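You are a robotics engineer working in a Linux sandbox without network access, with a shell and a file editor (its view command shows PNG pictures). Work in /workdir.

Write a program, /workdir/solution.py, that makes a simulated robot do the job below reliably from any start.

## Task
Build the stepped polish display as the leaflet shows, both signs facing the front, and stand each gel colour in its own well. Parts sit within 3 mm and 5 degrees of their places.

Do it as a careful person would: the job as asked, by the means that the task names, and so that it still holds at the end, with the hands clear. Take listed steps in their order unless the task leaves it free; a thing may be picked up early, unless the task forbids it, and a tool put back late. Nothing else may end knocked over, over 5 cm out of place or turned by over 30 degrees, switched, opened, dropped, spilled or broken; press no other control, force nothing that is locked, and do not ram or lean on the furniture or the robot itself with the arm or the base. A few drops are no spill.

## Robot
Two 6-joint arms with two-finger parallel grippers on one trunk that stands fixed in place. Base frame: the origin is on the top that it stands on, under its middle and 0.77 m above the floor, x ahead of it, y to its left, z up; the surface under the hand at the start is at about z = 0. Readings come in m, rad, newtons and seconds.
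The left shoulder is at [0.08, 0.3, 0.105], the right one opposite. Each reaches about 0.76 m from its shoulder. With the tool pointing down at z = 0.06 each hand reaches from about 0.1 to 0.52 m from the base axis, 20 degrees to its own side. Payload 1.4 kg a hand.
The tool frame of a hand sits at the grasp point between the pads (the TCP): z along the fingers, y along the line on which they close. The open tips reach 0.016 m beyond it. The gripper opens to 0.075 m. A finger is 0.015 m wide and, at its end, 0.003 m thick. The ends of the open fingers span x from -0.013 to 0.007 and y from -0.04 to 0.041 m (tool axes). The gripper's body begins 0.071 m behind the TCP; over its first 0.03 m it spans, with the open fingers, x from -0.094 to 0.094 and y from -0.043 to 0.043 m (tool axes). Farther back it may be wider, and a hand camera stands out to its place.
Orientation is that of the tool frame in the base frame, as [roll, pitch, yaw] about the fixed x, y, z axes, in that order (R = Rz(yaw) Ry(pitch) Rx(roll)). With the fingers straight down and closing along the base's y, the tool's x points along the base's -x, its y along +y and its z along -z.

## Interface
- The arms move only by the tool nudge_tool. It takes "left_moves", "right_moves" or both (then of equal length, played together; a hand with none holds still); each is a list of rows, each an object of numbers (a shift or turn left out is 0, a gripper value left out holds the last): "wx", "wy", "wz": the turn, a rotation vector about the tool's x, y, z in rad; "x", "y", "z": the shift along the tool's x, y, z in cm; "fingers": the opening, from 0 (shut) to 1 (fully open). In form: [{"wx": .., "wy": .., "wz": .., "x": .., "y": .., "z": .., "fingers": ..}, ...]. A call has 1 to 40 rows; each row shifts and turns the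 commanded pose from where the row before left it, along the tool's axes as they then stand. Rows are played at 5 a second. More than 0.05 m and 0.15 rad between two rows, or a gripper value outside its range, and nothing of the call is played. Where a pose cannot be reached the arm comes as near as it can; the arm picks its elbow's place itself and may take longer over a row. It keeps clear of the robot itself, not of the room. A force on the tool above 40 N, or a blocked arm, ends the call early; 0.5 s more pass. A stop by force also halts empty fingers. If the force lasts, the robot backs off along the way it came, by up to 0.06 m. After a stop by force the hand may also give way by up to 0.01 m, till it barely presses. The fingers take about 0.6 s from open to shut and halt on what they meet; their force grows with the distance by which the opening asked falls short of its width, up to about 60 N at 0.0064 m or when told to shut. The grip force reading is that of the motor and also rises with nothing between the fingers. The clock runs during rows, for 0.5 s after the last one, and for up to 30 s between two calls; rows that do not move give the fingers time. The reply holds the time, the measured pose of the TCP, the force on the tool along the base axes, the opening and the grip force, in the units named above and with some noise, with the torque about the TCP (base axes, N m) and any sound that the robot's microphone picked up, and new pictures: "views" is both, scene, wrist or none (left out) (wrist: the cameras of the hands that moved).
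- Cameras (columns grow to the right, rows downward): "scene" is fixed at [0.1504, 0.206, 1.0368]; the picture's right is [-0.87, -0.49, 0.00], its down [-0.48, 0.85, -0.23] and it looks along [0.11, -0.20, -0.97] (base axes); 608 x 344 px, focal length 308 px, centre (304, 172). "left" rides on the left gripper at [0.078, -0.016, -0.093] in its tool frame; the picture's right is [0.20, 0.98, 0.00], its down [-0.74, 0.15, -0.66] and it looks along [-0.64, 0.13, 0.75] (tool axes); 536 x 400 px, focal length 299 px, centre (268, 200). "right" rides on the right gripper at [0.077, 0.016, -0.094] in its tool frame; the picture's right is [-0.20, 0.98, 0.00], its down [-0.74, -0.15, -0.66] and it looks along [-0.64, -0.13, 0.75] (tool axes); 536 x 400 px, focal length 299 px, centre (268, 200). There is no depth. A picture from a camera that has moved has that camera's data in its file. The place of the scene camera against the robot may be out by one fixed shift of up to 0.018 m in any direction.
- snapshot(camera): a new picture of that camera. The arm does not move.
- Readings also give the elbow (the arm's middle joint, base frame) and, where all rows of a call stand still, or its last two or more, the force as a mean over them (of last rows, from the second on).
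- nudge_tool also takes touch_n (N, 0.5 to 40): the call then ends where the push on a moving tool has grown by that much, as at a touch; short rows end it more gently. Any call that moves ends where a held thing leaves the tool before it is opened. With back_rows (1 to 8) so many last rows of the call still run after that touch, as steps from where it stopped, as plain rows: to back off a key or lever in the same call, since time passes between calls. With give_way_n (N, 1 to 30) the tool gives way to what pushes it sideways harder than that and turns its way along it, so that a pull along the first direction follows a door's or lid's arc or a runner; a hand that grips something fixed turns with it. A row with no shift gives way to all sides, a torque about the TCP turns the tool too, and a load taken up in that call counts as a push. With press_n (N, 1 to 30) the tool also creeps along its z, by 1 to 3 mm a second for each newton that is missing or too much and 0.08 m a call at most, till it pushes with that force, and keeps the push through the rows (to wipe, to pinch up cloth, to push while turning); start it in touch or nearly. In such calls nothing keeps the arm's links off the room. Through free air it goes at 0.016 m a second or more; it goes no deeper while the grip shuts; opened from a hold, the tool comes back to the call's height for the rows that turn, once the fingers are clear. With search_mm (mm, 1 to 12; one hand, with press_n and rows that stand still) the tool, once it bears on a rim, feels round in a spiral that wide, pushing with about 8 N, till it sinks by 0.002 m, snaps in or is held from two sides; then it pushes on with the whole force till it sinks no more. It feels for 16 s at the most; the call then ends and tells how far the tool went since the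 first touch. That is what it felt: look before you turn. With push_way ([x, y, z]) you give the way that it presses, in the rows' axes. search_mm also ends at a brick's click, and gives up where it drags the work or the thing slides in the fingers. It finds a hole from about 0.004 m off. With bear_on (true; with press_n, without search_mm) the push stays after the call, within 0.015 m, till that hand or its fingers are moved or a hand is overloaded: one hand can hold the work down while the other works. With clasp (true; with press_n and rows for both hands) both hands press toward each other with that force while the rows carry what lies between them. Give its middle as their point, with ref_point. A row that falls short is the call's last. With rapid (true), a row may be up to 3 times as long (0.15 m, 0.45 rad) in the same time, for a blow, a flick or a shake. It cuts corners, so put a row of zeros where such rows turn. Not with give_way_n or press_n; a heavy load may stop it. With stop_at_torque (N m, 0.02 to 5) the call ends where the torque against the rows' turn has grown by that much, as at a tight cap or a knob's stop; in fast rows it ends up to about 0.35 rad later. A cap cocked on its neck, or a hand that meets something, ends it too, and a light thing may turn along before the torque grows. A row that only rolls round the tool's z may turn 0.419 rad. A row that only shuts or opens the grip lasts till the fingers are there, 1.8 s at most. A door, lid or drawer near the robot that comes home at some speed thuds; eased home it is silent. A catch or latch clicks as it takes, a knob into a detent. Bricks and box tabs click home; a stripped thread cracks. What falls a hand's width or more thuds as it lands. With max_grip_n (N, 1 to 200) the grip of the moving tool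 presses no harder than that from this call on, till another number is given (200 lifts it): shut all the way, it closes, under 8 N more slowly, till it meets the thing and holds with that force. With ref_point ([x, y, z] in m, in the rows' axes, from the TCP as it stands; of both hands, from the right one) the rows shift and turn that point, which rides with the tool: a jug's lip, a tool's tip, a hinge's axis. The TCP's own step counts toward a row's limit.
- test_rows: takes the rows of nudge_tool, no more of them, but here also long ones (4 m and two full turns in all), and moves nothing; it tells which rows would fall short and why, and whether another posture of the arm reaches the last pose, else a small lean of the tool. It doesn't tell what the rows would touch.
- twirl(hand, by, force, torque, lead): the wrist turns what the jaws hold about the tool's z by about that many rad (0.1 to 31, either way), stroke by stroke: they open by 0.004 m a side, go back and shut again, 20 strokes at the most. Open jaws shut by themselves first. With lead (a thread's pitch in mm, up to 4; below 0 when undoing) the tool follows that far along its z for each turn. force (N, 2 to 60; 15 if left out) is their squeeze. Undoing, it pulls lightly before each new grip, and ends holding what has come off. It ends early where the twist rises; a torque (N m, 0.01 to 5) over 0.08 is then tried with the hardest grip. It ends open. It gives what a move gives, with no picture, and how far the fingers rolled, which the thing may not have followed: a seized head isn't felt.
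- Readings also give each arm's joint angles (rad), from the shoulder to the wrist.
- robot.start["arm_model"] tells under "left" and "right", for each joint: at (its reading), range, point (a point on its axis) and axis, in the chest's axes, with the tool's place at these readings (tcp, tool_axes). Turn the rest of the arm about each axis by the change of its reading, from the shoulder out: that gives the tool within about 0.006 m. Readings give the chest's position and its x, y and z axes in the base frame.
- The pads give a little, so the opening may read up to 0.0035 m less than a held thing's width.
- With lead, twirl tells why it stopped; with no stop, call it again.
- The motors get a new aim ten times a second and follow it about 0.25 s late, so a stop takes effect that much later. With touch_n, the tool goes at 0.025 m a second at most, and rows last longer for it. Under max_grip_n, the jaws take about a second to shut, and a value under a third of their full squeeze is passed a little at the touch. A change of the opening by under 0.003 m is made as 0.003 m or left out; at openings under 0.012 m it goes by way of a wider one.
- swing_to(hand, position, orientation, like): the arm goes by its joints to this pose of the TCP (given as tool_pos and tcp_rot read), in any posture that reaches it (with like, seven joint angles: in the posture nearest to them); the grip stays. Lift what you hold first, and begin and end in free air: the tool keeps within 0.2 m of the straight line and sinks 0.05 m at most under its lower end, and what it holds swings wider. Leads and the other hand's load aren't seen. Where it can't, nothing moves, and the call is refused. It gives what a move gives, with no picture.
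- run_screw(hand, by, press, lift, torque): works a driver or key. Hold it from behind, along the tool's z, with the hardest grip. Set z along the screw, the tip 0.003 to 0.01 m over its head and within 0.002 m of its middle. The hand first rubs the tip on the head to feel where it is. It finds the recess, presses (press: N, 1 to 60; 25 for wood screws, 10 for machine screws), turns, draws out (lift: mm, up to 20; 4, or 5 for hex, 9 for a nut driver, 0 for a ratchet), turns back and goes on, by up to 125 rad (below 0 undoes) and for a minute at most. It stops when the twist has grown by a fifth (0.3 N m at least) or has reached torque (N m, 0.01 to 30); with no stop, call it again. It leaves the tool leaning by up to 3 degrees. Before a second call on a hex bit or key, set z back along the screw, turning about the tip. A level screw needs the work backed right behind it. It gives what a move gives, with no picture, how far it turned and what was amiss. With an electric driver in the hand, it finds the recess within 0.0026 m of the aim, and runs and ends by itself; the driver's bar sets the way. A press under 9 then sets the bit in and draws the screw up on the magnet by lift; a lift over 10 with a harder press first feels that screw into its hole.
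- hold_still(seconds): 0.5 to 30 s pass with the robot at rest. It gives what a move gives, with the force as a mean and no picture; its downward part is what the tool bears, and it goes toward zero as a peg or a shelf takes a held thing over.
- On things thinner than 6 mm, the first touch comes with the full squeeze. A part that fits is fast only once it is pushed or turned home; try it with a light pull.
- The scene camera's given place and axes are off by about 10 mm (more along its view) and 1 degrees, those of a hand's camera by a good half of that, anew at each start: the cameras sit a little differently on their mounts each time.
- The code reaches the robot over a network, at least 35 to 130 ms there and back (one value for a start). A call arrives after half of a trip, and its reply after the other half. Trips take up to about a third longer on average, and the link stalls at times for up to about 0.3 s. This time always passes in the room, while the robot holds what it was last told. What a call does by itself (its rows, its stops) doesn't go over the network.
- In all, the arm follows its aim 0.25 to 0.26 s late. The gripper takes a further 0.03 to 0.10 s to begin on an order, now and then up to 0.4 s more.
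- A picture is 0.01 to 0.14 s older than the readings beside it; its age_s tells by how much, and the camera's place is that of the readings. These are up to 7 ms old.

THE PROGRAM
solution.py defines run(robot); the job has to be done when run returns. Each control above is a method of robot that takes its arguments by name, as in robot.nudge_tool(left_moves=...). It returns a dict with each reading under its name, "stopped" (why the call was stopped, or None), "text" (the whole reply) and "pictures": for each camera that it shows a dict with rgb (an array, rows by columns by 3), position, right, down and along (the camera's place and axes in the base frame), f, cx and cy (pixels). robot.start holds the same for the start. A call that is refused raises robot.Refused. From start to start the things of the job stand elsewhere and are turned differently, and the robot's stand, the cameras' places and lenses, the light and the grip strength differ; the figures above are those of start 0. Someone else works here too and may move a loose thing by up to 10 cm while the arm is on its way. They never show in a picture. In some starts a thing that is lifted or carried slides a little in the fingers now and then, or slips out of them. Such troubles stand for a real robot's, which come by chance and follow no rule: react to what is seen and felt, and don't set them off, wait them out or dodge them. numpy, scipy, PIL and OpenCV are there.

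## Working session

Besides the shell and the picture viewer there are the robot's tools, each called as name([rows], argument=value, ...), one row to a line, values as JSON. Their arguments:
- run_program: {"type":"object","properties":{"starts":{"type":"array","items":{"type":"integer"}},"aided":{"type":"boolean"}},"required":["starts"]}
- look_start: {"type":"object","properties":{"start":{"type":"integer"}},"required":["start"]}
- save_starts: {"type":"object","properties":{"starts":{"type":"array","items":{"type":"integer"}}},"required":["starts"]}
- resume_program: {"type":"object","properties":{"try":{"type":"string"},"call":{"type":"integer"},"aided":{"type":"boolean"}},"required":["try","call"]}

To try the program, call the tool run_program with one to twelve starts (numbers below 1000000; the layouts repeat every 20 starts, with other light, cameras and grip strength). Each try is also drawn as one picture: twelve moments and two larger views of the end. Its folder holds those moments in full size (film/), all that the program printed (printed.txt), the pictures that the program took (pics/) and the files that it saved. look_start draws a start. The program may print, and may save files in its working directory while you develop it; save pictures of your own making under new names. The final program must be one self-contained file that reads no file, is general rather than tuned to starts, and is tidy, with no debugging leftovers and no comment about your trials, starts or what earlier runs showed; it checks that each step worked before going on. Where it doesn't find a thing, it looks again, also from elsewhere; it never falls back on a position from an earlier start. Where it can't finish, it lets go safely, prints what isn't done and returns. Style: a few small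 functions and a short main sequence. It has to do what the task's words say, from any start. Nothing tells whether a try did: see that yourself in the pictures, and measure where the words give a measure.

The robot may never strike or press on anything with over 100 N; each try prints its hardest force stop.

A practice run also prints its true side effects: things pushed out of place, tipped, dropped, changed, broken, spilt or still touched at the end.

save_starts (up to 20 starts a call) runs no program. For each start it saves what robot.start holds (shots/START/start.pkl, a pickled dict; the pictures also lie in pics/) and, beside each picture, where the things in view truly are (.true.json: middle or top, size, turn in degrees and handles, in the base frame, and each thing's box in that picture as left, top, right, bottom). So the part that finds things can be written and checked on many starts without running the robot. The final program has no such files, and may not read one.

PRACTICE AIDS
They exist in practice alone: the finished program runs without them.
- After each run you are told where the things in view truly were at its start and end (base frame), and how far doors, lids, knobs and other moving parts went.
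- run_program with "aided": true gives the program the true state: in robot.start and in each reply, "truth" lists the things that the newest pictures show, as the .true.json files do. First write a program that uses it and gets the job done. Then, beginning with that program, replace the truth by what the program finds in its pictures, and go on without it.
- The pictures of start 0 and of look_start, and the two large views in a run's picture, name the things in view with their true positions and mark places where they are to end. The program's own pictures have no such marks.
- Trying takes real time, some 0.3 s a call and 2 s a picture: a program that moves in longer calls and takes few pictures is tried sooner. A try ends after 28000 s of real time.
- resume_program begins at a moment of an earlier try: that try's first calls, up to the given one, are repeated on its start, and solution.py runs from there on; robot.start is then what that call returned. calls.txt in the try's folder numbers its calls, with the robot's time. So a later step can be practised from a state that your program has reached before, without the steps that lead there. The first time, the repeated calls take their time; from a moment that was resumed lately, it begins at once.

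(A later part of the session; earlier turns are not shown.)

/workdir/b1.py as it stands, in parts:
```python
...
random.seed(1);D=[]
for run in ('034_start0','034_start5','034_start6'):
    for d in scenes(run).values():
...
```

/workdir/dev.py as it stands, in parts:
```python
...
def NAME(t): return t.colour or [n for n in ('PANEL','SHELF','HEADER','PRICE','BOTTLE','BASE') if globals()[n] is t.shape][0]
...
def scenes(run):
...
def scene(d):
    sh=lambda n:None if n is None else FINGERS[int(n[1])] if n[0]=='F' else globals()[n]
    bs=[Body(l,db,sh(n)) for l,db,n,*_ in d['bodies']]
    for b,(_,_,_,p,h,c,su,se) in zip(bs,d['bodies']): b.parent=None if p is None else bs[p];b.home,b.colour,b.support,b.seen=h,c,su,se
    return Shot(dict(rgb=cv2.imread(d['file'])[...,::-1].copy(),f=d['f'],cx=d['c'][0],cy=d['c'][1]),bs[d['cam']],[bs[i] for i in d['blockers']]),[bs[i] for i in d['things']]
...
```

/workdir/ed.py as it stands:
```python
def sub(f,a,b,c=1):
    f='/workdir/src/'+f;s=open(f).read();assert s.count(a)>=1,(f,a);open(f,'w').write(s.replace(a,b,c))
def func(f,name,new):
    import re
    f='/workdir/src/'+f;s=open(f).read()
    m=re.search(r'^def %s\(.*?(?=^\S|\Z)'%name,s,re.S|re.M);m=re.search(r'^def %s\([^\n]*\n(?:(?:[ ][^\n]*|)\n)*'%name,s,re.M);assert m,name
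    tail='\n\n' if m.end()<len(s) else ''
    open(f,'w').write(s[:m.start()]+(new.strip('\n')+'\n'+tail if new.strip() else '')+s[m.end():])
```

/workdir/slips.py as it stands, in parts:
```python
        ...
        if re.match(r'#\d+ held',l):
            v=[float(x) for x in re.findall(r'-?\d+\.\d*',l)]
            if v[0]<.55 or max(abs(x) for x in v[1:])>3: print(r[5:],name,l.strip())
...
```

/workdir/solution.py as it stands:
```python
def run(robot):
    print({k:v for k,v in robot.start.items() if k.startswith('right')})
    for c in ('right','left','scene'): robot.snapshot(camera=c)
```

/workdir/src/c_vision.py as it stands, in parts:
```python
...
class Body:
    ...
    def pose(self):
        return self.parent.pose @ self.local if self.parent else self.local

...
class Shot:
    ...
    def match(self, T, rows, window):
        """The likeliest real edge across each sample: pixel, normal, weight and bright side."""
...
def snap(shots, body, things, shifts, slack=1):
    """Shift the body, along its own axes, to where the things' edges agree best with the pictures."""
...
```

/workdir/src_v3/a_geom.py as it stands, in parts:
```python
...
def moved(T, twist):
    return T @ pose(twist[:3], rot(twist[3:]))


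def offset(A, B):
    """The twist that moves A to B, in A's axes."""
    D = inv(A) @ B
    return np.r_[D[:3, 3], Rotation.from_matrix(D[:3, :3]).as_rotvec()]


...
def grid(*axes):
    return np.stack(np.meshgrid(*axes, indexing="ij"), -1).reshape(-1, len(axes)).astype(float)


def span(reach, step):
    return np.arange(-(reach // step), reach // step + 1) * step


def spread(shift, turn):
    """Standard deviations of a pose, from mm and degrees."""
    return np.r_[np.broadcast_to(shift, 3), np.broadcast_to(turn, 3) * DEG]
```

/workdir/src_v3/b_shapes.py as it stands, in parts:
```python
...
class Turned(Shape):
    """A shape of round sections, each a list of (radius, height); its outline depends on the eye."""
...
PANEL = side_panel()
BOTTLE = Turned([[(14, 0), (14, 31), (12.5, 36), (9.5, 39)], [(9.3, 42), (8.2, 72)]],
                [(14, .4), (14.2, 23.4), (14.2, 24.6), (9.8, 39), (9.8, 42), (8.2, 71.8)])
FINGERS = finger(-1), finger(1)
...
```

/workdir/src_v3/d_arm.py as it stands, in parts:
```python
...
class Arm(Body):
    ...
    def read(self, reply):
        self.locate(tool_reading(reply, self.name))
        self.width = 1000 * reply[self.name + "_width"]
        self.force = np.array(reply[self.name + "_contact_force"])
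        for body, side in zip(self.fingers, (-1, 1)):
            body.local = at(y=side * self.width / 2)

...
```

View /workdir/v/m.png

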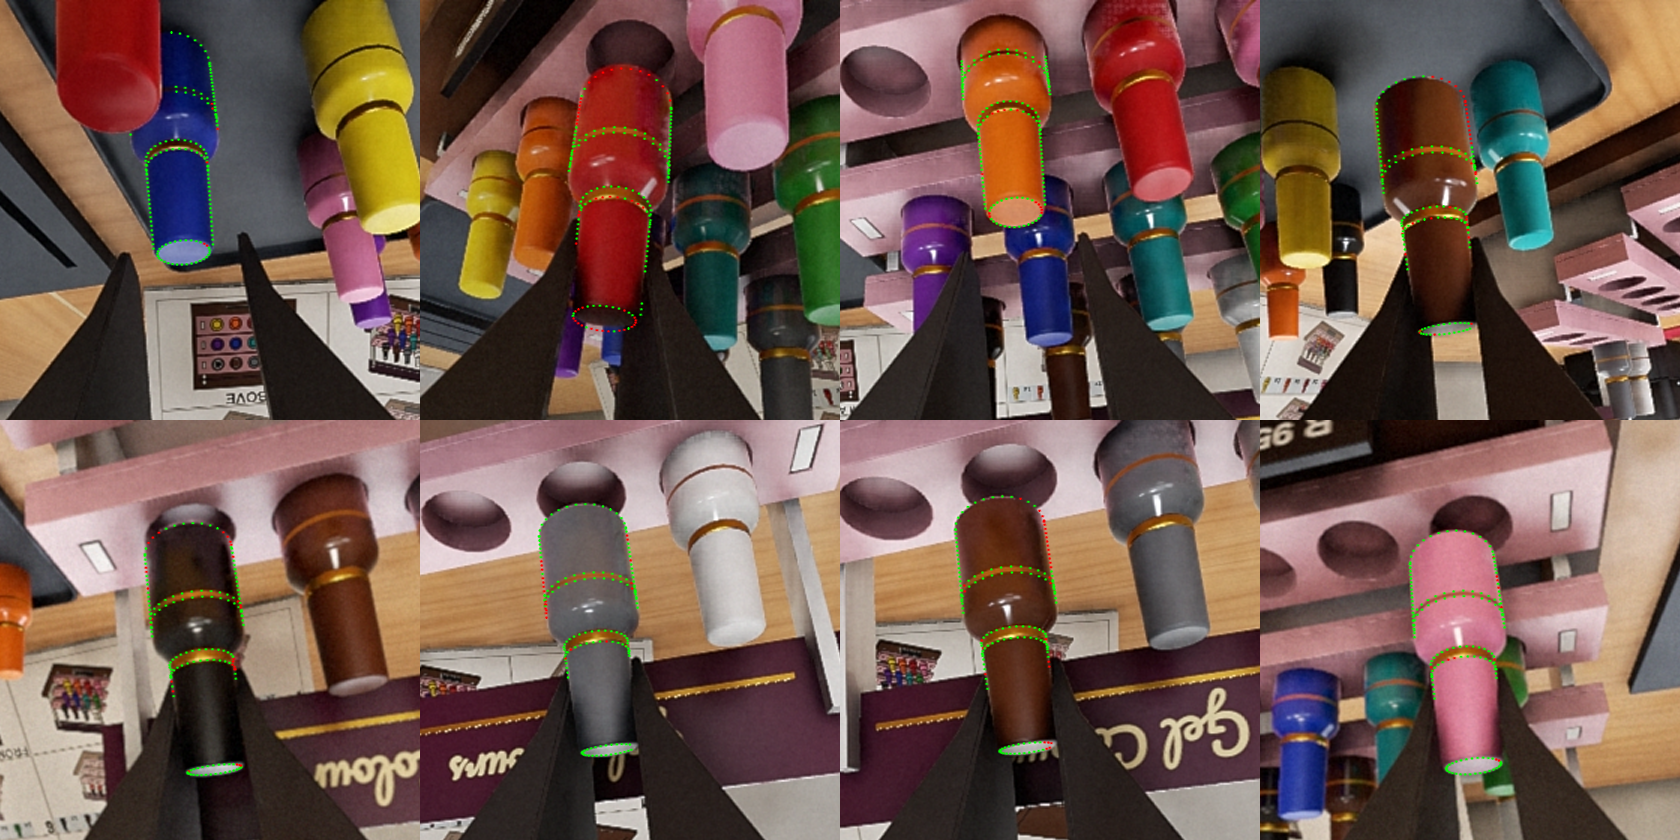

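```bash
cd /workdir; python3 - <<'E'
from ed import *
sub('b_shapes.py','''BOTTLE = Turned([[(14, 0), (14, 31), (12.5, 36), (9.5, 39)], [(9.3, 42), (8.2, 72)]],
                [(14, .4), (14.2, 23.4), (14.2, 24.6), (9.8, 39), (9.8, 42), (8.2, 71.8)])''','''BOTTLE = Turned([[(14, 0), (14, 30), (12.5, 36), (9.5, 39)], [(9.55, 42), (8.6, 70.8), (7.6, 71.8)]],
                [(14, .6), (14.15, 23.55), (14.15, 25.3), (9.7, 39.3), (9.7, 42.7), (7.6, 71.8)])''')
E
cat > h3.py <<'E'
from dev import *
import re,collections
R_=collections.defaultdict(list)
for run in ('034_start0','034_start5','034_start6','034_start1','034_start7'):
    S=scenes(run);L=open(f'runs/{run}/log.txt').read().split('\n');taken=None;fresh=False
    for l in L:
        if l.startswith(' take'): fresh=True
        m=re.match(r'#(\d+) held',l)
        if not m: continue
        shot,(part,)=scene(S[int(m[1])]);jaws=part.parent
        if fresh:
            v=np.array([float(x) for x in re.findall(r'-?\d+\.\d*',l)][1:])*spread(1,1);taken=jaws.local@inv(moved(np.eye(4),v));fresh=False
        jaws.local=taken;fit([shot],[part]);s0=part.support;good=jaws.local;o0=offset(taken,good)/spread(1,1)
        shifts=grid(span(4*jaws.doubt[0],1.5) if jaws.doubt[0]>1 else [0],[0],np.arange(-27,6,1.5));alt=0
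        for a in span(16,4):
            jaws.local=taken@pose([0,0,0],rot([0,a*DEG,0]));snap([shot],jaws,[part],shifts,2);fit([shot],[part],(6,4,3,2,2))
            o=offset(good,jaws.local)/spread(1,1)
            if norm(o)>2.5: alt=max(alt,part.support)
        bad=[]
        for d in (4,8,18):
            jaws.local=good@up(d);fit([shot],[part]);bad.append(part.support if norm(offset(good,jaws.local)/spread(1,1))>2 else np.nan)
        R_[NAME(part) if not part.colour else 'BOTTLE'].append([s0,alt-s0,*(s0-np.array(bad)),*o0[[0,2,4]]])
        if s0<.7 or alt>s0+.03: print(run,m[1],NAME(part),np.array(R_[NAME(part) if not part.colour else 'BOTTLE'][-1]))
for k,v in R_.items():
    print(k,len(v));print(np.nanpercentile(v,[0,10,50,90,100],axis=0))
E
OMP_NUM_THREADS=1 timeout 570 python3 h3.py 2>/dev/null
```

```text
034_start0 66 HEADER [ 0.45  0.51  0.1  -0.09  0.13 -0.    0.18 -0.31]
034_start0 67 HEADER [ 0.52  0.45  0.15 -0.02  0.22 -0.    0.23 -0.27]
034_start0 69 HEADER [ 0.35  0.62 -0.05 -0.22  0.04 -0.    0.26 -0.44]
034_start0 73 HEADER [ 0.43  0.54  0.07 -0.07  0.07 -0.    0.7  -0.09]
034_start0 75 HEADER [ 0.42  0.53  0.02 -0.07  0.05 -0.    0.18 -0.43]
034_start0 77 HEADER [ 0.46  0.48  0.13 -0.03  0.17 -0.    0.55 -0.15]
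034_start0 79 HEADER [ 0.47  0.47  0.06 -0.06  0.15  0.    0.06 -0.45]
034_start0 85 PRICE [0.9  0.04 0.   0.11 0.42 0.42 0.36 0.54]
034_start0 117 brown [ 0.6  -0.08  0.17  0.16  0.3   1.45  0.64 -0.01]
034_start0 118 brown [ 0.7  -0.2   0.31  0.32  0.27  1.61  0.61 -0.14]
034_start0 120 brown [ 0.66 -0.14  0.23  0.29  0.31  1.68  0.61  0.39]
034_start5 55 HEADER [ 0.65  0.21  0.08 -0.09  0.19  0.   -1.18 -0.16]
034_start5 56 HEADER [ 0.67  0.18 -0.09 -0.08  0.21 -0.05 -1.14 -0.23]
034_start5 66 PRICE [ 0.71  0.05   nan  0.    0.21 -0.88 -1.45 -0.07]
034_start5 68 PRICE [ 0.88  0.06   nan  0.    0.43  0.14  1.39 -0.24]
034_start5 69 PRICE [ 0.9   0.06   nan  0.1   0.38  0.12  1.36 -0.28]
034_start6 81 HEADER [ 0.58  0.31 -0.31  0.07  0.26 -0.    0.9   1.  ]
034_start6 82 HEADER [ 0.56  0.29 -0.34  0.07  0.24 -0.    0.68  0.85]
034_start6 98 HEADER [ 0.7  -0.35  0.27  0.31  0.26  0.   -1.45 -0.16]
034_start6 100 HEADER [ 0.7  -0.38  0.2   0.25  0.28 -0.   -1.46 -0.24]
034_start6 112 HEADER [ 0.7  -0.31  0.21  0.34  0.27 -0.   -1.36  0.23]
034_start6 116 HEADER [ 0.69 -0.35  0.3   0.3   0.23  0.   -1.56  0.34]
034_start6 118 HEADER [ 0.7  -0.32  0.29  0.21  0.23  0.   -1.51  0.36]
034_start6 122 HEADER [ 0.7  -0.31  0.25  0.32  0.25 -0.   -1.6   0.34]
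034_start6 148 PRICE [ 0.67 -0.03   nan  0.32  0.38  0.42 -0.43 -0.96]
034_start6 158 white [ 0.47  0.1   0.14  0.17  0.27 -1.86  0.38 -0.03]
034_start6 159 white [ 0.44  0.13  0.18  0.18  0.2  -2.88 -0.3  -0.4 ]
PANEL 33
[[ 0.82 -0.56  0.11  0.33  0.58 -1.21 -0.51 -0.63]
 [ 0.84 -0.52  0.17  0.45  0.64 -1.1  -0.33 -0.49]
 [ 0.91 -0.33  0.24  0.53  0.71 -0.43  0.01 -0.19]
 [ 0.95 -0.14  0.34  0.58  0.76  0.1   1.06  0.09]
 [ 0.96 -0.07  0.38  0.65  0.79  0.69  1.09  0.35]]
SHELF 52
[[ 0.88 -0.69  0.46  0.56  0.61 -1.52 -0.46 -0.11]
 [ 0.94 -0.63  0.49  0.6   0.63 -1.42 -0.33 -0.06]
 [ 0.96 -0.54  0.62  0.66  0.71  0.18 -0.04  0.09]
 [ 0.97 -0.41  0.68  0.75  0.81  1.83  0.46  0.48]
 [ 0.98 -0.31  0.7   0.83  0.87  2.04  0.61  0.87]]
HEADER 44
[[ 0.35 -0.66 -0.34 -0.22  0.04 -0.05 -1.6  -0.53]
 [ 0.47 -0.53  0.03 -0.07  0.16 -0.   -1.57 -0.44]
 [ 0.72 -0.35  0.25  0.33  0.28 -0.   -1.26  0.11]
 [ 0.93  0.47  0.43  0.6   0.45  0.    0.69  0.8 ]
 [ 0.96  0.62  0.51  0.72  0.53  0.01  1.23  1.01]]
PRICE 11
[[ 0.67 -0.33  0.    0.    0.21 -0.88 -1.45 -0.96]
 [ 0.71 -0.05  0.    0.    0.36 -0.84 -1.45 -0.3 ]
 [ 0.9   0.02  0.    0.11  0.43  0.42  0.96 -0.09]
 [ 0.98  0.06  0.    0.42  0.64  0.92  1.39  0.36]
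 [ 1.    0.06  0.    0.52  0.85  0.99  1.44  0.54]]
BOTTLE 96
[[ 0.44 -0.47  0.14  0.16  0.19 -2.88 -0.91 -0.4 ]
 [ 0.73 -0.28  0.22  0.29  0.38 -0.31 -0.27  0.27]
 [ 0.86 -0.14  0.32  0.39  0.5   0.61  1.05  0.62]
 [ 0.94 -0.06  0.39  0.49  0.62  1.85  1.67  2.11]
 [ 0.98  0.13  0.5   0.55  0.74  4.43  2.31  5.85]]
```

```bash
cd /workdir && ls && wc -l src/*.py && cat build.sh && cat dbg.py && cat empty.py && cat ed.py
```

```text
b1.py
build.sh
cal10.pkl
cal18.py
col.pkl
dbg.py
dev.py
ed.py
empty.py
ex1.py
ex10.py
ex11.py
ex12.py
ex13.py
ex14.py
ex2.py
ex3.py
ex4.py
ex5.py
ex6.py
ex7.py
ex8.py
ex9.py
exlib.py
f1.py
f2.py
fit0.py
h1.py
h2.py
h3.py
kin.py
lg.sh
m1.py
m2.py
m3.py
m4.py
meas.py
mo.py
mont.py
obs.py
pics
q1.py
q2.py
runs
s1.py
s2.py
s3.py
s4.py
s5.py
s6.py
shots
sight.pkl
slips.py
solution.py
src
src_v1
src_v2
src_v3
start0
t1.py
t10.py
t11.py
t2.py
t3.py
t4.py
t5.py
t6.py
t7.py
t7b.py
t8.py
t9.py
v
views.py
xs.pkl
z1.py
z2.py
   92 src/a_geom.py
  171 src/b_shapes.py
  264 src/c_vision.py
  214 src/d_arm.py
   61 src/e_calib.py
  119 src/f_way.py
  155 src/g_find.py
  222 src/h_hand.py
  111 src/i_base.py
  165 src/j_job.py
 1574 total
#!/bin/bash
cat src/*.py dbg.py $1 > solution.py
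cat >> solution.py <<'F'

_run=run
def run(robot):
    import traceback
    try: _run(robot)
    except BaseException as e: LOG('CRASH',traceback.format_exc()[-900:]);print('CRASH',str(e)[:100])
F
python3 -c "exec(open('solution.py').read())"

import pickle,os,json,glob
np.set_printoptions(precision=2,suppress=True,linewidth=200,legacy='1.25')
def P(T): return '(%.1f %.1f %.1f y%.1f t%.1f)'%(*T[:3,3],heading(T),tilt(T))
_n=[0]
def _overlay(shot,things,s=1.5):
    im=cv2.resize(shot.rgb.astype(np.uint8),None,fx=s,fy=s,interpolation=cv2.INTER_CUBIC).copy()
    for t in things:
        r=shot.edges(t)
        if not len(r):continue
        px,n=shot.trace(t.pose,r);m=shot.match(t.pose,r,2);ok=(m[2]>.1)&(abs(((m[0]-px)*n).sum(1))<.9)
        for u,o in zip(px,ok): cv2.circle(im,tuple(int(v) for v in np.round(((u+.5)*s-.5)*16)),10,(0,255,0) if o else (255,0,0),-1,cv2.LINE_AA,4)
    return im
def LOG(*a,shots=(),things=()):
    tag=''
    if shots:
        _n[0]+=1;tag='#%d'%_n[0]
        _dump(_n[0],a,shots[0],things)
        cv2.imwrite('o%03d.jpg'%_n[0],np.hstack([_overlay(s,things) for s in shots])[...,::-1],[cv2.IMWRITE_JPEG_QUALITY,92])
    with open('log.txt','a') as f: print(tag,*[round(x,2) if isinstance(x,float) else x for x in a],file=f)
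def truths(robot_start_no):
    d={(t['name'],tuple(t['centre'])):t for f in glob.glob(f'/workdir/shots/{robot_start_no%20}/pics/*.true.json') for t in json.load(open(f))['things']}
    return [(t['name'],at(1000*t['centre'][0],1000*t['centre'][1],1000*t['foot_top_z'][0],t['yaw'])) for t in d.values()]
def which(base):
    return min(range(20),key=lambda s:norm(offset(dict(truths(s))['display base'],base)/spread(1,1)))
PECKS=[];CHOSE={}
def NAME(t): return t.colour or [n for n in ('PANEL','SHELF','HEADER','PRICE','BOTTLE','BASE') if globals()[n] is t.shape][0]

def _sname(shape):
    for n in ('PANEL','SHELF','HEADER','PRICE','BOTTLE','BASE','WRIST','CAMERA'):
        if globals()[n] is shape: return n
    return 'F%d'%FINGERS.index(shape)
def _dump(k,a,shot,things):
    bodies=list(dict.fromkeys(b for t in [shot.camera,*shot.blockers,*things] for b in t.chain()))
    ix=lambda b:None if b is None else bodies.index(b)
    d=dict(k=k,text=str(a[0]),sum=int(shot.rgb.sum()),f=shot.focal,c=shot.centre+.5,cam=ix(shot.camera),blockers=[ix(b) for b in shot.blockers],things=[ix(b) for b in things],
        bodies=[(b.local,b.doubt,b.shape and _sname(b.shape),ix(b.parent),b.home,b.colour,b.support,b.seen) for b in bodies])
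    with open('scenes.pkl','ab') as f: pickle.dump(d,f)
def sub(f,a,b,c=1):
    f='/workdir/src/'+f;s=open(f).read();assert s.count(a)>=1,(f,a);open(f,'w').write(s.replace(a,b,c))
def func(f,name,new):
    import re
    f='/workdir/src/'+f;s=open(f).read()
    m=re.search(r'^def %s\(.*?(?=^\S|\Z)'%name,s,re.S|re.M);m=re.search(r'^def %s\([^\n]*\n(?:(?:[ ][^\n]*|)\n)*'%name,s,re.M);assert m,name
    tail='\n\n' if m.end()<len(s) else ''
    open(f,'w').write(s[:m.start()]+(new.strip('\n')+'\n'+tail if new.strip() else '')+s[m.end():])
```

```bash
cd /workdir && cat src/a_geom.py src/b_shapes.py
```

```text
"""Builds the stepped polish display and fills it with the twelve gel colours.

Lengths are in mm and poses are 4 x 4 matrices. Every part is known by its edges,
which are fitted to the pictures of the hand cameras: one hand works while the
other watches, and each part is lined up with its place before it is lowered.
"""
import contextlib
import dataclasses
import functools
import itertools

import cv2
import numpy as np
from numpy.linalg import inv, norm
from scipy.optimize import least_squares, linear_sum_assignment
from scipy.spatial import ConvexHull
from scipy.spatial.transform import Rotation

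DEG = np.pi / 180


class Failed(Exception):
    """A step did not work out."""


# ---------------------------------------------------------------- geometry

def rot(vector):
    return cv2.Rodrigues(np.asarray(vector, float))[0]


def pose(position, rotation=np.eye(3)):
    T = np.eye(4)
    T[:3, :3], T[:3, 3] = rotation, position
    return T


def at(x=0, y=0, z=0, yaw=0):
    return pose([x, y, z], rot([0, 0, yaw * DEG]))


def up(height):
    return pose([0, 0, height])


def tool(x, y, z, yaw=0, lean=0):
    """A hand whose camera faces along yaw, its fingers leaning that way from straight down."""
    return at(x, y, z, yaw) @ pose([0, 0, 0], rot([0, -lean * DEG, 0]) @ np.diag([-1., 1, -1]))


def apply(T, points):
    return np.asarray(points) @ T[:3, :3].T + T[:3, 3]


def moved(T, twist):
    return T @ pose(twist[:3], rot(twist[3:]))


def offset(A, B):
    """The twist that moves A to B, in A's axes."""
    D = inv(A) @ B
    return np.r_[D[:3, 3], Rotation.from_matrix(D[:3, :3]).as_rotvec()]


def heading(T):
    return np.arctan2(T[1, 0], T[0, 0]) / DEG


def tilt(T):
    return np.arccos(np.clip(T[2, 2], -1, 1)) / DEG


def wrap(angle):
    return (angle + 180) % 360 - 180


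def level(T):
    return at(*T[:3, 3], heading(T))


def grid(*axes):
    return np.stack(np.meshgrid(*axes, indexing="ij"), -1).reshape(-1, len(axes)).astype(float)


def span(reach, step):
    return np.arange(-(reach // step), reach // step + 1) * step


def spread(shift, turn):
    """Standard deviations of a pose, from mm and degrees."""
    return np.r_[np.broadcast_to(shift, 3), np.broadcast_to(turn, 3) * DEG]


# ---------------------------------------------------------------- the parts' shapes

def loop(corners, hole=False):
    """Edges (start, end, dark) round the corners; a hole, anticlockwise, is dark inside."""
    return [(a, b, hole) for a, b in zip(corners, np.roll(corners, -1, 0))]


def rectangle(x, y, width, depth, z):
    return np.array([(x + i * width / 2, y + j * depth / 2, z)
                     for i, j in ((-1, -1), (1, -1), (1, 1), (-1, 1))])


def circle(x, radius, z, count=32):
    angles = np.arange(count) * 2 * np.pi / count
    return np.c_[x + radius * np.cos(angles), radius * np.sin(angles), np.full(count, z)]


def prism(a, b):
    return loop(a) + loop(b) + [(p, q, False) for p, q in zip(a, b)]


def sample(edges, step):
    """Rows of point, direction and dark flag along the edges."""
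    rows = [np.zeros((0, 7))]
    for a, b, dark in edges:
        a, b = np.array(a, float), np.array(b, float)
        length = norm(b - a)
        count = max(1, round(length / step))
        points = a + np.outer((np.arange(count) + .5) / count, b - a)
        rows.append(np.c_[points, np.tile(np.r_[(b - a) / length, dark], (count, 1))])
    return np.vstack(rows)


class Shape:
    """Edges to look for, convex solids that hide and collide, and spots that pass a test of colour."""

    def __init__(self, edges, solids, step=3., looks=(), sunk=-np.inf):
        self.edges, self.looks = sample(edges, step), dict(looks)
        self.sunk = sunk  # below this height the edges are inside a rack
        self.corners = np.vstack(solids)
        struts = [(a, b, False) for solid in solids if len(solid) < 12 for a, b in itertools.combinations(solid, 2)]
        cloud = np.vstack([self.corners, sample(struts, 7)[:, :3]])
        self.cloud = cloud[np.unique(cloud // 5, axis=0, return_index=True)[1].tolist() + list(range(len(self.corners)))]
        self.solids = [np.unique(ConvexHull(s).equations.round(5), axis=0) for s in solids]

    def outline(self, eye):
        return self.edges

    def hides(self, points, eye, margin):
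        hidden = np.zeros(len(points), bool)
        for planes in self.solids:
            here = points @ planes[:, :3].T + planes[:, 3] - margin
            there = planes[:, :3] @ eye + planes[:, 3] - margin
            cut = here / np.where(here == there, 1e-9, here - there)
            enter = np.where(here > 0, np.where(there > 0, 2, cut), 0).max(1)
            leave = np.where((here <= 0) & (there > 0), cut, 1).min(1)
            hidden |= enter < leave
        return hidden

    def distance(self, points, far=20):
        points = points[((points > self.corners.min(0) - far) & (points < self.corners.max(0) + far)).all(1)]
        return min((points @ p[:, :3].T + p[:, 3]).max(1).min(initial=far) for p in self.solids)


class Turned(Shape):
    """A shape of round sections, each a list of (radius, height); its outline depends on the eye."""

    def __init__(self, sections, rims):
        self.sections = sections
        super().__init__([edge for rim in rims for edge in loop(circle(0, *rim))],
                         [np.vstack([circle(0, *ring, 24) for ring in section]) for section in sections])

    def outline(self, eye):
        flanks = []
        for section, side in itertools.product(self.sections, (-1, 1)):
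            angle = np.arctan2(eye[1], eye[0]) + side * np.arccos(min(section[0][0] / norm(eye[:2]), 1))
            flanks.append([(r * np.cos(angle), r * np.sin(angle), z) for r, z in section[:2]] + [False])
        return np.vstack([self.edges, sample(flanks, 1.5)])


class Sign(Shape):
    """A card of 4 mm from one half of its outline. Its ends tell where it is only when it is seen from a face."""

    def __init__(self, half, looks):
        profile, (x, z) = half + [(-x, z) for x, z in half[::-1]], np.max(half, 0)
        sides = [edge for y in (-2, 2) for edge in loop([(x, y, z) for x, z in profile])]
        tips = [((x, -2, z), (x, 2, z), False) for x, z in profile if z == half[-1][1]]
        super().__init__([(a, b, dark) for a, b, dark in sides if a[2] == b[2]], [grid((-x, x), (-2, 2), (0, z))],
                         2.5, looks, RACK)
        self.ends, self.tips = sample([(a, b, dark) for a, b, dark in sides if a[2] != b[2]], 1), sample(tips, .7)

    def outline(self, eye):
        return np.vstack([self.edges, self.ends if abs(eye[1]) > 35 else self.tips[self.tips[:, 0] * eye[0] > 0]])


def is_brown(r, g, b):
    return (r > 1.08 * g) & (r > 1.12 * b) & (g < 135)


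def is_pink(r, g, b):
    return (r > .98 * g) & (b > .88 * g) & (r > 100)


def is_white(r, g, b):
    return (r < 1.3 * b) & (g > 90)


def is_black(r, g, b):
    return (g < 55) & (r < 1.5 * g + 6)


def is_plum(r, g, b):
    return (g < 55) & (r > 1.4 * g + 3)


def is_lettered(r, g, b):
    ground = cv2.morphologyEx(g, cv2.MORPH_OPEN, np.ones((9, 9)))
    return cv2.dilate(np.uint8((ground < 55) & (g > 1.4 * ground + 15)), np.ones((3, 3))) > 0


def board(width, depth, holes, looks):
    foot, top = rectangle(0, 0, width, depth, 0), rectangle(0, 0, width, depth, 16)
    rims = [edge for hole in holes for edge in loop(hole, True)]
    return Shape(prism(foot, top) + rims, [np.vstack([foot, top])], 3, looks)


def side_panel():
    profile, blocks = [(-80, 0)], [(58, 80, 0, 145), (58, 66.5, 0, 165), (71.5, 80, 0, 165)]
    for y, z in STEPS:
        profile += [(y - 23, z), (y - 8, z), (y - 8, z + 16), (y + 8, z + 16), (y + 8, z), (y + 23, z)]
        blocks += [(y - 23, 80, 0, z), (y - 8, y + 8, 0, z + 16)]
    profile += [(58, 165), (66.5, 165), (66.5, 145), (71.5, 145), (71.5, 165), (80, 165), (80, 0)]
    faces = [np.array([(x, y, z) for y, z in profile]) for x in (-3, 3)]
    spots = [(0, y, z + h) for y, z in STEPS for h in (-4, 8)] + [(0, 69, z) for z in (30, 70, 110)]
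    return Shape(prism(*faces), [grid((-3, 3), b[:2], b[2:]) for b in blocks], 2.5, {is_white: np.array(spots)}, RACK)


def finger(side):
    tip, back, heel = (5.5, -.4, 16), (-6, -.4, 16), (-48, 2, -30)
    flank = [(5.5, 2.9, 16), (5.7, 7.45, -10.5), (5.8, 23.7, -50)]
    edges = [(tip, back), (back, heel), (tip, (5.8, 3.3, -55)), flank[:2], flank[1:]]
    waist = [flank[1], (5.7, 1, -10.5), (-30, 1, -10.5), (-30, 6, -10.5)]
    solids = [[tip, back, flank[0], (-6, 2.9, 16)] + waist,
              waist + [flank[2], (5.8, 3, -50), heel, (-48, 14, -30), (-48, 3, -50), (-48, 24, -50)],
              [heel, (-48, 14, -30), *grid([-94], (3, 26), (-46, -62)), *grid([9], (3, 26), (-50, -62))]]
    mirror = np.array([1, side, 1])
    return Shape([(a * mirror, b * mirror, False) for a, b in edges], [s * mirror for s in solids], 1.5)


RACK = 13
STEPS = ((-57, 20), (-11, 45), (35, 70))  # middle and height of a side panel's steps
WELLS = (-63, -21, 21, 63)
COLOURS = dict(white=(215, 210, 205), grey=(88, 88, 90), brown=(90, 46, 24), black=(32, 25, 20),
               green=(37, 95, 28), teal=(40, 165, 168), blue=(40, 52, 146), purple=(80, 27, 105),
               pink=(192, 108, 136), red=(180, 30, 33), orange=(184, 80, 14), yellow=(210, 188, 35))
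BASE = board(240, 200, [rectangle(-95, 8, 7, 161, 16), rectangle(95, 8, 7, 161, 16), rectangle(0, -87, 81, 5, 16)],
             {is_brown: grid((-110, -60, 0, 60, 110), (-70, 0, 90), [16])})
SHELF = board(220, 42, [rectangle(x, 0, 7, 17, 16) for x in (-95, 95)] + [circle(x, 15.05, 16) for x in WELLS],
              {is_pink: grid((-104, -84, -42, 0, 42, 84, 104), (-14, 14), [16])})
HEADER = Sign([(91.5, 0), (91.5, 10), (98.5, 10), (98.5, 0), (110, 0), (110, 42), (107.7, 47.7), (102, 50)],
              {is_plum: grid((-100, -80, -60, 60, 80, 100), [0], (20, 40)), is_lettered: grid(span(40, 8), [0], [25])})
PRICE = Sign([(40, 0), (40, 36)],
             {is_black: grid((-36, 36), [0], (14, 22, 32)), is_lettered: grid(span(25, 5), [0], [23])})
PANEL = side_panel()
BOTTLE = Turned([[(14, 0), (14, 30), (12.5, 36), (9.5, 39)], [(9.55, 42), (8.6, 70.8), (7.6, 71.8)]],
                [(14, .6), (14.15, 23.55), (14.15, 25.3), (9.7, 39.3), (9.7, 42.7), (7.6, 71.8)])
FINGERS = finger(-1), finger(1)
WRIST = Shape([], [grid((-94, 10), (-44, 44), (-84, -55)), grid((-94, -14), (-30, 30), (-195, -84))])
CAMERA = Shape([], [grid((-13, 13), (-13, 13), (-26, 0))])
SHOULDER = Shape([], [np.vstack([circle(0, *ring, 16) for ring in ((60, 0), (44, 130), (25, 165))])])
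```

```bash
cd /workdir && cat src/c_vision.py
```

```text
# ---------------------------------------------------------------- seeing

class Body:
    """A pose on a parent (or in the room), how unsure it is, and a shape if it has one."""

    def __init__(self, local, doubt=np.zeros(6), shape=None, parent=None):
        self.local, self.doubt, self.shape, self.parent = local, doubt, shape, parent
        self.support = self.seen = self.merit = 0
        self.home = self.colour = None  # its place on the parent once it is seated, and the colour of a gel

    @property
    def pose(self):
        return self.parent.pose @ self.local if self.parent else self.local

    def chain(self):
        return [self] + (self.parent.chain() if self.parent else [])

    def attach(self, parent, doubt, home=None):
        self.local = inv(parent.pose) @ self.pose if parent else self.pose
        self.parent, self.doubt, self.home = parent, doubt, home


class Shot:
    """A picture, the camera that took it and the bodies that may block the view."""

    def __init__(self, picture, camera, blockers):
        self.rgb, self.camera, self.blockers = picture["rgb"], camera, blockers
        self.focal, self.centre = picture["f"], np.array([picture["cx"], picture["cy"]]) - .5
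        self.size = np.array(self.rgb.shape[1::-1])
        self.image = cv2.GaussianBlur(self.rgb.astype(np.float32), (0, 0), .7)
        self.maps = {}

    def project(self, points):
        local = apply(inv(self.camera.pose), points)
        return local[..., :2] / np.maximum(local[..., 2:], 1) * self.focal + self.centre

    def in_view(self, points, own=None, skip=None):
        pixels, eye = self.project(points), self.camera.pose[:3, 3]
        free = ((pixels > 4) & (pixels < self.size - 5)).all(1)
        for body in {*self.blockers, own} - {None, skip}:
            back = inv(body.pose)
            margin = -.15 if body is own else 1.2
            free[free] = ~body.shape.hides(apply(back, points[free]), apply(back, eye), margin)
        return free

    def edges(self, thing):
        rows = thing.shape.outline(apply(inv(thing.pose), self.camera.pose[:3, 3]))
        points = apply(thing.pose, rows[:, :3])
        return rows[self.in_view(points, thing) & (points[:, 2] > thing.shape.sunk)]

    def trace(self, T, rows):
        """Where edge samples fall in the picture, and their normals there."""
        pixels = self.project(apply(T, rows[:, :3]))
        along = self.project(apply(T, rows[:, :3] + .1 * rows[:, 3:6])) - pixels
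        return pixels, along[:, ::-1] * [-1, 1] / (norm(along, axis=1, keepdims=True) + 1e-9)

    def match(self, T, rows, window):
        """The likeliest real edge across each sample: pixel, normal, weight and bright side."""
        pixels, normals = self.trace(T, rows)
        steps = span(window + 1.5, .5)
        profile = 0
        for aside in (-1.2, 0, 1.2):
            line = pixels + aside * normals[:, ::-1] * [-1, 1]
            spots = (line[:, None] + steps[:, None] * normals[:, None]).astype(np.float32)
            profile += cv2.remap(self.image, spots, None, cv2.INTER_CUBIC, None, cv2.BORDER_REPLICATE) / 3
        change, steps = profile[:, 2:] - profile[:, :-2], steps[2:-2]
        slope, rise = norm(change, axis=2), np.sign(change.sum(2))[:, 1:-1]
        before, peak, after = slope[:, :-2], slope[:, 1:-1], slope[:, 2:]
        strength = peak / np.sqrt(profile[:, 2:-2].mean(2).clip(0) / 100 + .15)
        strength *= (peak > before) & (peak >= after) & (rise * rows[:, 6:] >= 0)
        best = np.arange(len(rows)), (np.sqrt(strength) * np.exp(-(steps / window) ** 2)).argmax(1)
        shift = steps[best[1]] + (.25 * (before - after) / np.minimum(before - 2 * peak + after, -1e-6))[best]
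        weight = np.clip((strength[best] - 3) / 10, 0, 1)
        return pixels + np.where(weight > 0, shift, 0)[:, None] * normals, normals, weight, rise[best]

    def edge_maps(self, slack):
        """For eight directions, how much of an edge there is within slack pixels."""
        if slack not in self.maps:
            dx, dy = (cv2.Sobel(np.sqrt(self.image + 10), -1, i, 1 - i) / 8 for i in (1, 0))
            maps = []
            for angle in np.arange(8) * np.pi / 8:
                across = norm(dx * np.cos(angle) + dy * np.sin(angle), axis=2)
                along = norm(dy * np.cos(angle) - dx * np.sin(angle), axis=2)
                edge = np.clip((across - 1.5 * along) / .5, 0, 1).astype(np.float32)
                edge = cv2.dilate(edge, np.ones((2 * slack - 1,) * 2))
                maps.append(cv2.GaussianBlur(edge, (0, 0), .5 * slack + .3))
            self.maps[slack] = np.array(maps)
        return self.maps[slack]

    def clean_maps(self, slack):
        """The edge maps, marked down where the picture is busy with edges of all directions."""
        if -slack not in self.maps:
            maps = self.edge_maps(slack)
            self.maps[-slack] = maps - .7 * np.roll(maps, 4, 0)
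        return self.maps[-slack]

    def index(self, points):
        pixels = np.rint(self.project(points)).astype(int).clip(0, self.size - 1)
        return pixels[..., 1], pixels[..., 0]

    def ways(self, T, rows):
        """Which of the eight edge maps each edge sample belongs to."""
        normals = self.trace(T, rows)[1]
        return np.rint(np.arctan2(normals[:, 1], normals[:, 0]) * 8 / np.pi).astype(int) % 8

    def coloured(self, test):
        if test not in self.maps:
            self.maps[test] = test(*self.image.transpose(2, 0, 1))
        return self.maps[test]

    def free(self):
        """For every fourth pixel, whether it looks past the hand."""
        rows, columns = np.arange(0, self.size[1], 4), np.arange(0, self.size[0], 4)
        rays = (grid(rows, columns)[:, ::-1] - self.centre) / self.focal
        return self.in_view(apply(self.camera.pose, 170 * np.c_[rays, np.ones(len(rays))])).reshape(len(rows), -1)

    def gather(self, maps, points, *layers):
        """For each set of points, the sum of the maps' values there and how many of them are in view."""
        v, u = self.index(points)
        shown = self.free[v // 4, u // 4]
        return np.array([(maps[(*layers, v, u)] * shown).sum(1), shown.sum(1)])

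    def score(self, thing, shifts, slack):
        """The edge evidence for the thing at each of these shifts in the room."""
        rows = self.edges(thing)
        rows = rows[::len(rows) // 150 + 1]
        v, u = self.index(apply(thing.pose, rows[:, :3]) + shifts[:, None])
        return self.edge_maps(slack)[self.ways(thing.pose, rows), v, u].sum(1)


def snap(shots, body, things, shifts, slack=1):
    """Shift the body, along its own axes, to where the things' edges agree best with the pictures."""
    total = -1e-3 * norm(shifts, axis=1)
    for shot, thing in itertools.product(shots, things):
        sense = (body in thing.chain()) - (body in shot.camera.chain())
        if sense:
            total += shot.score(thing, sense * shifts @ body.pose[:3, :3].T, slack)
    body.local = body.local @ pose(shifts[total.argmax()])


def edge_equations(shot, thing, rows, found, bodies):
    """The edge samples' misses in pixels, and their derivatives by each body's twist."""
    points, camera = apply(thing.pose, rows[:, :3]), shot.camera.pose
    local, (pixels, normals) = apply(inv(camera), points), found[:2]
    pull = np.c_[normals, -(normals * local[:, :2]).sum(1) / local[:, 2]] * shot.focal / local[:, 2:]
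    pull = pull @ camera[:3, :3].T
    columns = []
    for body in bodies:
        sense = (body in thing.chain()) - (body in shot.camera.chain())
        T = body.pose
        columns.append(sense * body.doubt * np.c_[pull @ T[:3, :3], np.cross(points - T[:3, 3], pull) @ T[:3, :3]])
    return ((pixels - shot.project(points)) * normals).sum(1), np.hstack(columns)


def unsure(shots, things):
    chains = [body for end in things + [shot.camera for shot in shots] for body in end.chain()]
    return [body for body in dict.fromkeys(chains) if body.doubt.any()]


def restore(saved):
    for body, local in saved.items():
        body.local = local


def fit(shots, things, windows=(4, 3, 2, 2)):
    """Move all unsure bodies until the things' edges lie on those in the pictures."""
    bodies = unsure(shots, things)
    starts, count = [body.local if body.home is None else body.home for body in bodies], 6 * len(bodies)
    twists = [offset(start, body.local) / np.where(body.doubt, body.doubt, 1) for start, body in zip(starts, bodies)]
    state = np.r_[np.ravel(twists), np.zeros(len(shots))]  # the last tell how far each picture's bright sides swell
    pairs = [(k, shot, thing, shot.edges(thing)) for k, shot in enumerate(shots) for thing in things]
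    pairs = [pair for pair in pairs if len(pair[3])]
    hits = {thing: [] for thing in things}
    for window in windows:
        matches = [shot.match(thing.pose, rows, window) for _, shot, thing, rows in pairs]
        for _ in range(3):
            normal, gradient = np.eye(len(state)), -state
            hits = {thing: [] for thing in things}
            for (k, shot, thing, rows), found in zip(pairs, matches):
                miss, jacobian = edge_equations(shot, thing, rows, found, bodies)
                swell = np.outer(-.15 * found[3], np.arange(len(shots)) == k)
                jacobian, miss = np.c_[jacobian, swell], miss - swell @ state[count:]
                weight = 2.5 / window * found[2] / (1 + (5 * miss / window) ** 2)
                normal = normal + jacobian.T * weight @ jacobian
                gradient = gradient + jacobian.T * weight @ miss
                hits[thing] += list((found[2] > .1) & (abs(miss) < .8))
            state = state + np.linalg.solve(normal, gradient)
            for k, (body, start) in enumerate(zip(bodies, starts)):
                body.local = moved(start, state[6 * k:6 * k + 6] * body.doubt)
    for thing, hit in hits.items():
        thing.seen, thing.support = len(hit), sum(hit) / max(len(hit), 20)


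def support(things):
    """The share of these things' edges that the last fit found."""
    return sum(thing.support * thing.seen for thing in things) / max(sum(thing.seen for thing in things), 100)


def likeness(shots, shape, places, yaw, slack):
    """How much of the shape's colour and outline the pictures show, at each of these places."""
    turn, score = at(yaw=yaw), np.zeros(len(places))
    likely = np.ones(len(places), bool)
    for test, spots in shape.looks.items():
        points = apply(turn, spots) + places[likely, None]
        hits, shown = np.sum([shot.gather(shot.coloured(test), points) for shot in shots], 0)
        likely[likely] = hits > .5 * np.maximum(shown, .4 * len(spots) * len(shots) ** .5)
    tiles = places[:, :2] // 70 @ [1, 100]
    for tile in np.unique(tiles[likely]):
        kept, found = likely & (tiles == tile), []
        T = at(*places[kept].mean(0), yaw)
        for shot in shots:
            eye = apply(inv(T), shot.camera.pose[:3, 3])
            rows = shape.outline(eye)
            rows = rows[::len(rows) // 200 + 1]
            rows = rows[~shape.hides(rows[:, :3], eye, -.15)]
            points = apply(turn, rows[:, :3]) + places[kept, None]
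            found.append(shot.gather(shot.clean_maps(slack), points, shot.ways(T, rows)) / len(rows))
        hits, shown = np.sum(found, 0)
        score[kept] = hits / (.7 * shown + .3 * len(shots) ** .5)
    return score


def search(shots, shape, places, yaws, doubt, slack, count):
    """Upright bodies of this shape that the pictures may show among these places, the best first."""
    scores, found = np.array([likeness(shots, shape, places, yaw, slack) for yaw in yaws if count]), []
    start = {body: body.local for body in unsure(shots, [])}
    while len(found) < count and scores.max() > .15:
        i, j = np.unravel_index(scores.argmax(), scores.shape)
        found.append(Body(at(*places[j], yaws[i]), doubt, shape))
        fit(shots, found[-1:], (3 * slack, 2 * slack, slack, 3, 2))
        restore(start)
        found[-1].merit = scores.max() ** .5 * found[-1].support
        scores[np.ix_(abs(wrap(yaws - yaws[i])) < 12, norm(places - places[j], axis=1) < 14)] = 0
    return sorted(found, key=lambda thing: -thing.merit)


def best_fit(shots, things, mover, turns, shifts, slack=2):
    """Fit the things as they are, then from the best shift at each turn of the mover; keep what suits the first."""
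    thing, bodies = things[0], unsure(shots, things)
    start = {body: body.local for body in bodies}
    best = -1, 0, start
    for turn in [None, *turns]:
        restore(start)
        if turn is not None:
            mover.local = mover.local @ pose([0, 0, 0], rot(turn))
            snap(shots, mover, [thing], shifts, slack)
        fit(shots, things, (10, 6, 4, 3, 2, 2) if np.any(turn) else (4, 3, 2, 2))
        if thing.support > best[0] + .02:
            best = thing.support, thing.seen, {body: body.local for body in bodies}
        if best[0] > .92:
            break
    thing.support, thing.seen = best[:2]
    restore(best[2])
    return thing.support


def hone(shots, thing, reach, sizes=(1, -1)):
    """Fit one thing that may be off by reach and turned by these multiples of its doubt; gives its support."""
    axes = [axis for axis in np.diag(thing.doubt[3:]) if norm(axis) > DEG]
    shifts = grid(*[span(d, max(1, reach / 8)) for d in np.minimum(reach, 3 * thing.doubt[:3])])
    turns = [np.zeros(3)] + [size * axis for size in sizes for axis in axes]
    return best_fit(shots, [thing], thing, turns, shifts, 2 + (reach > 12))
```

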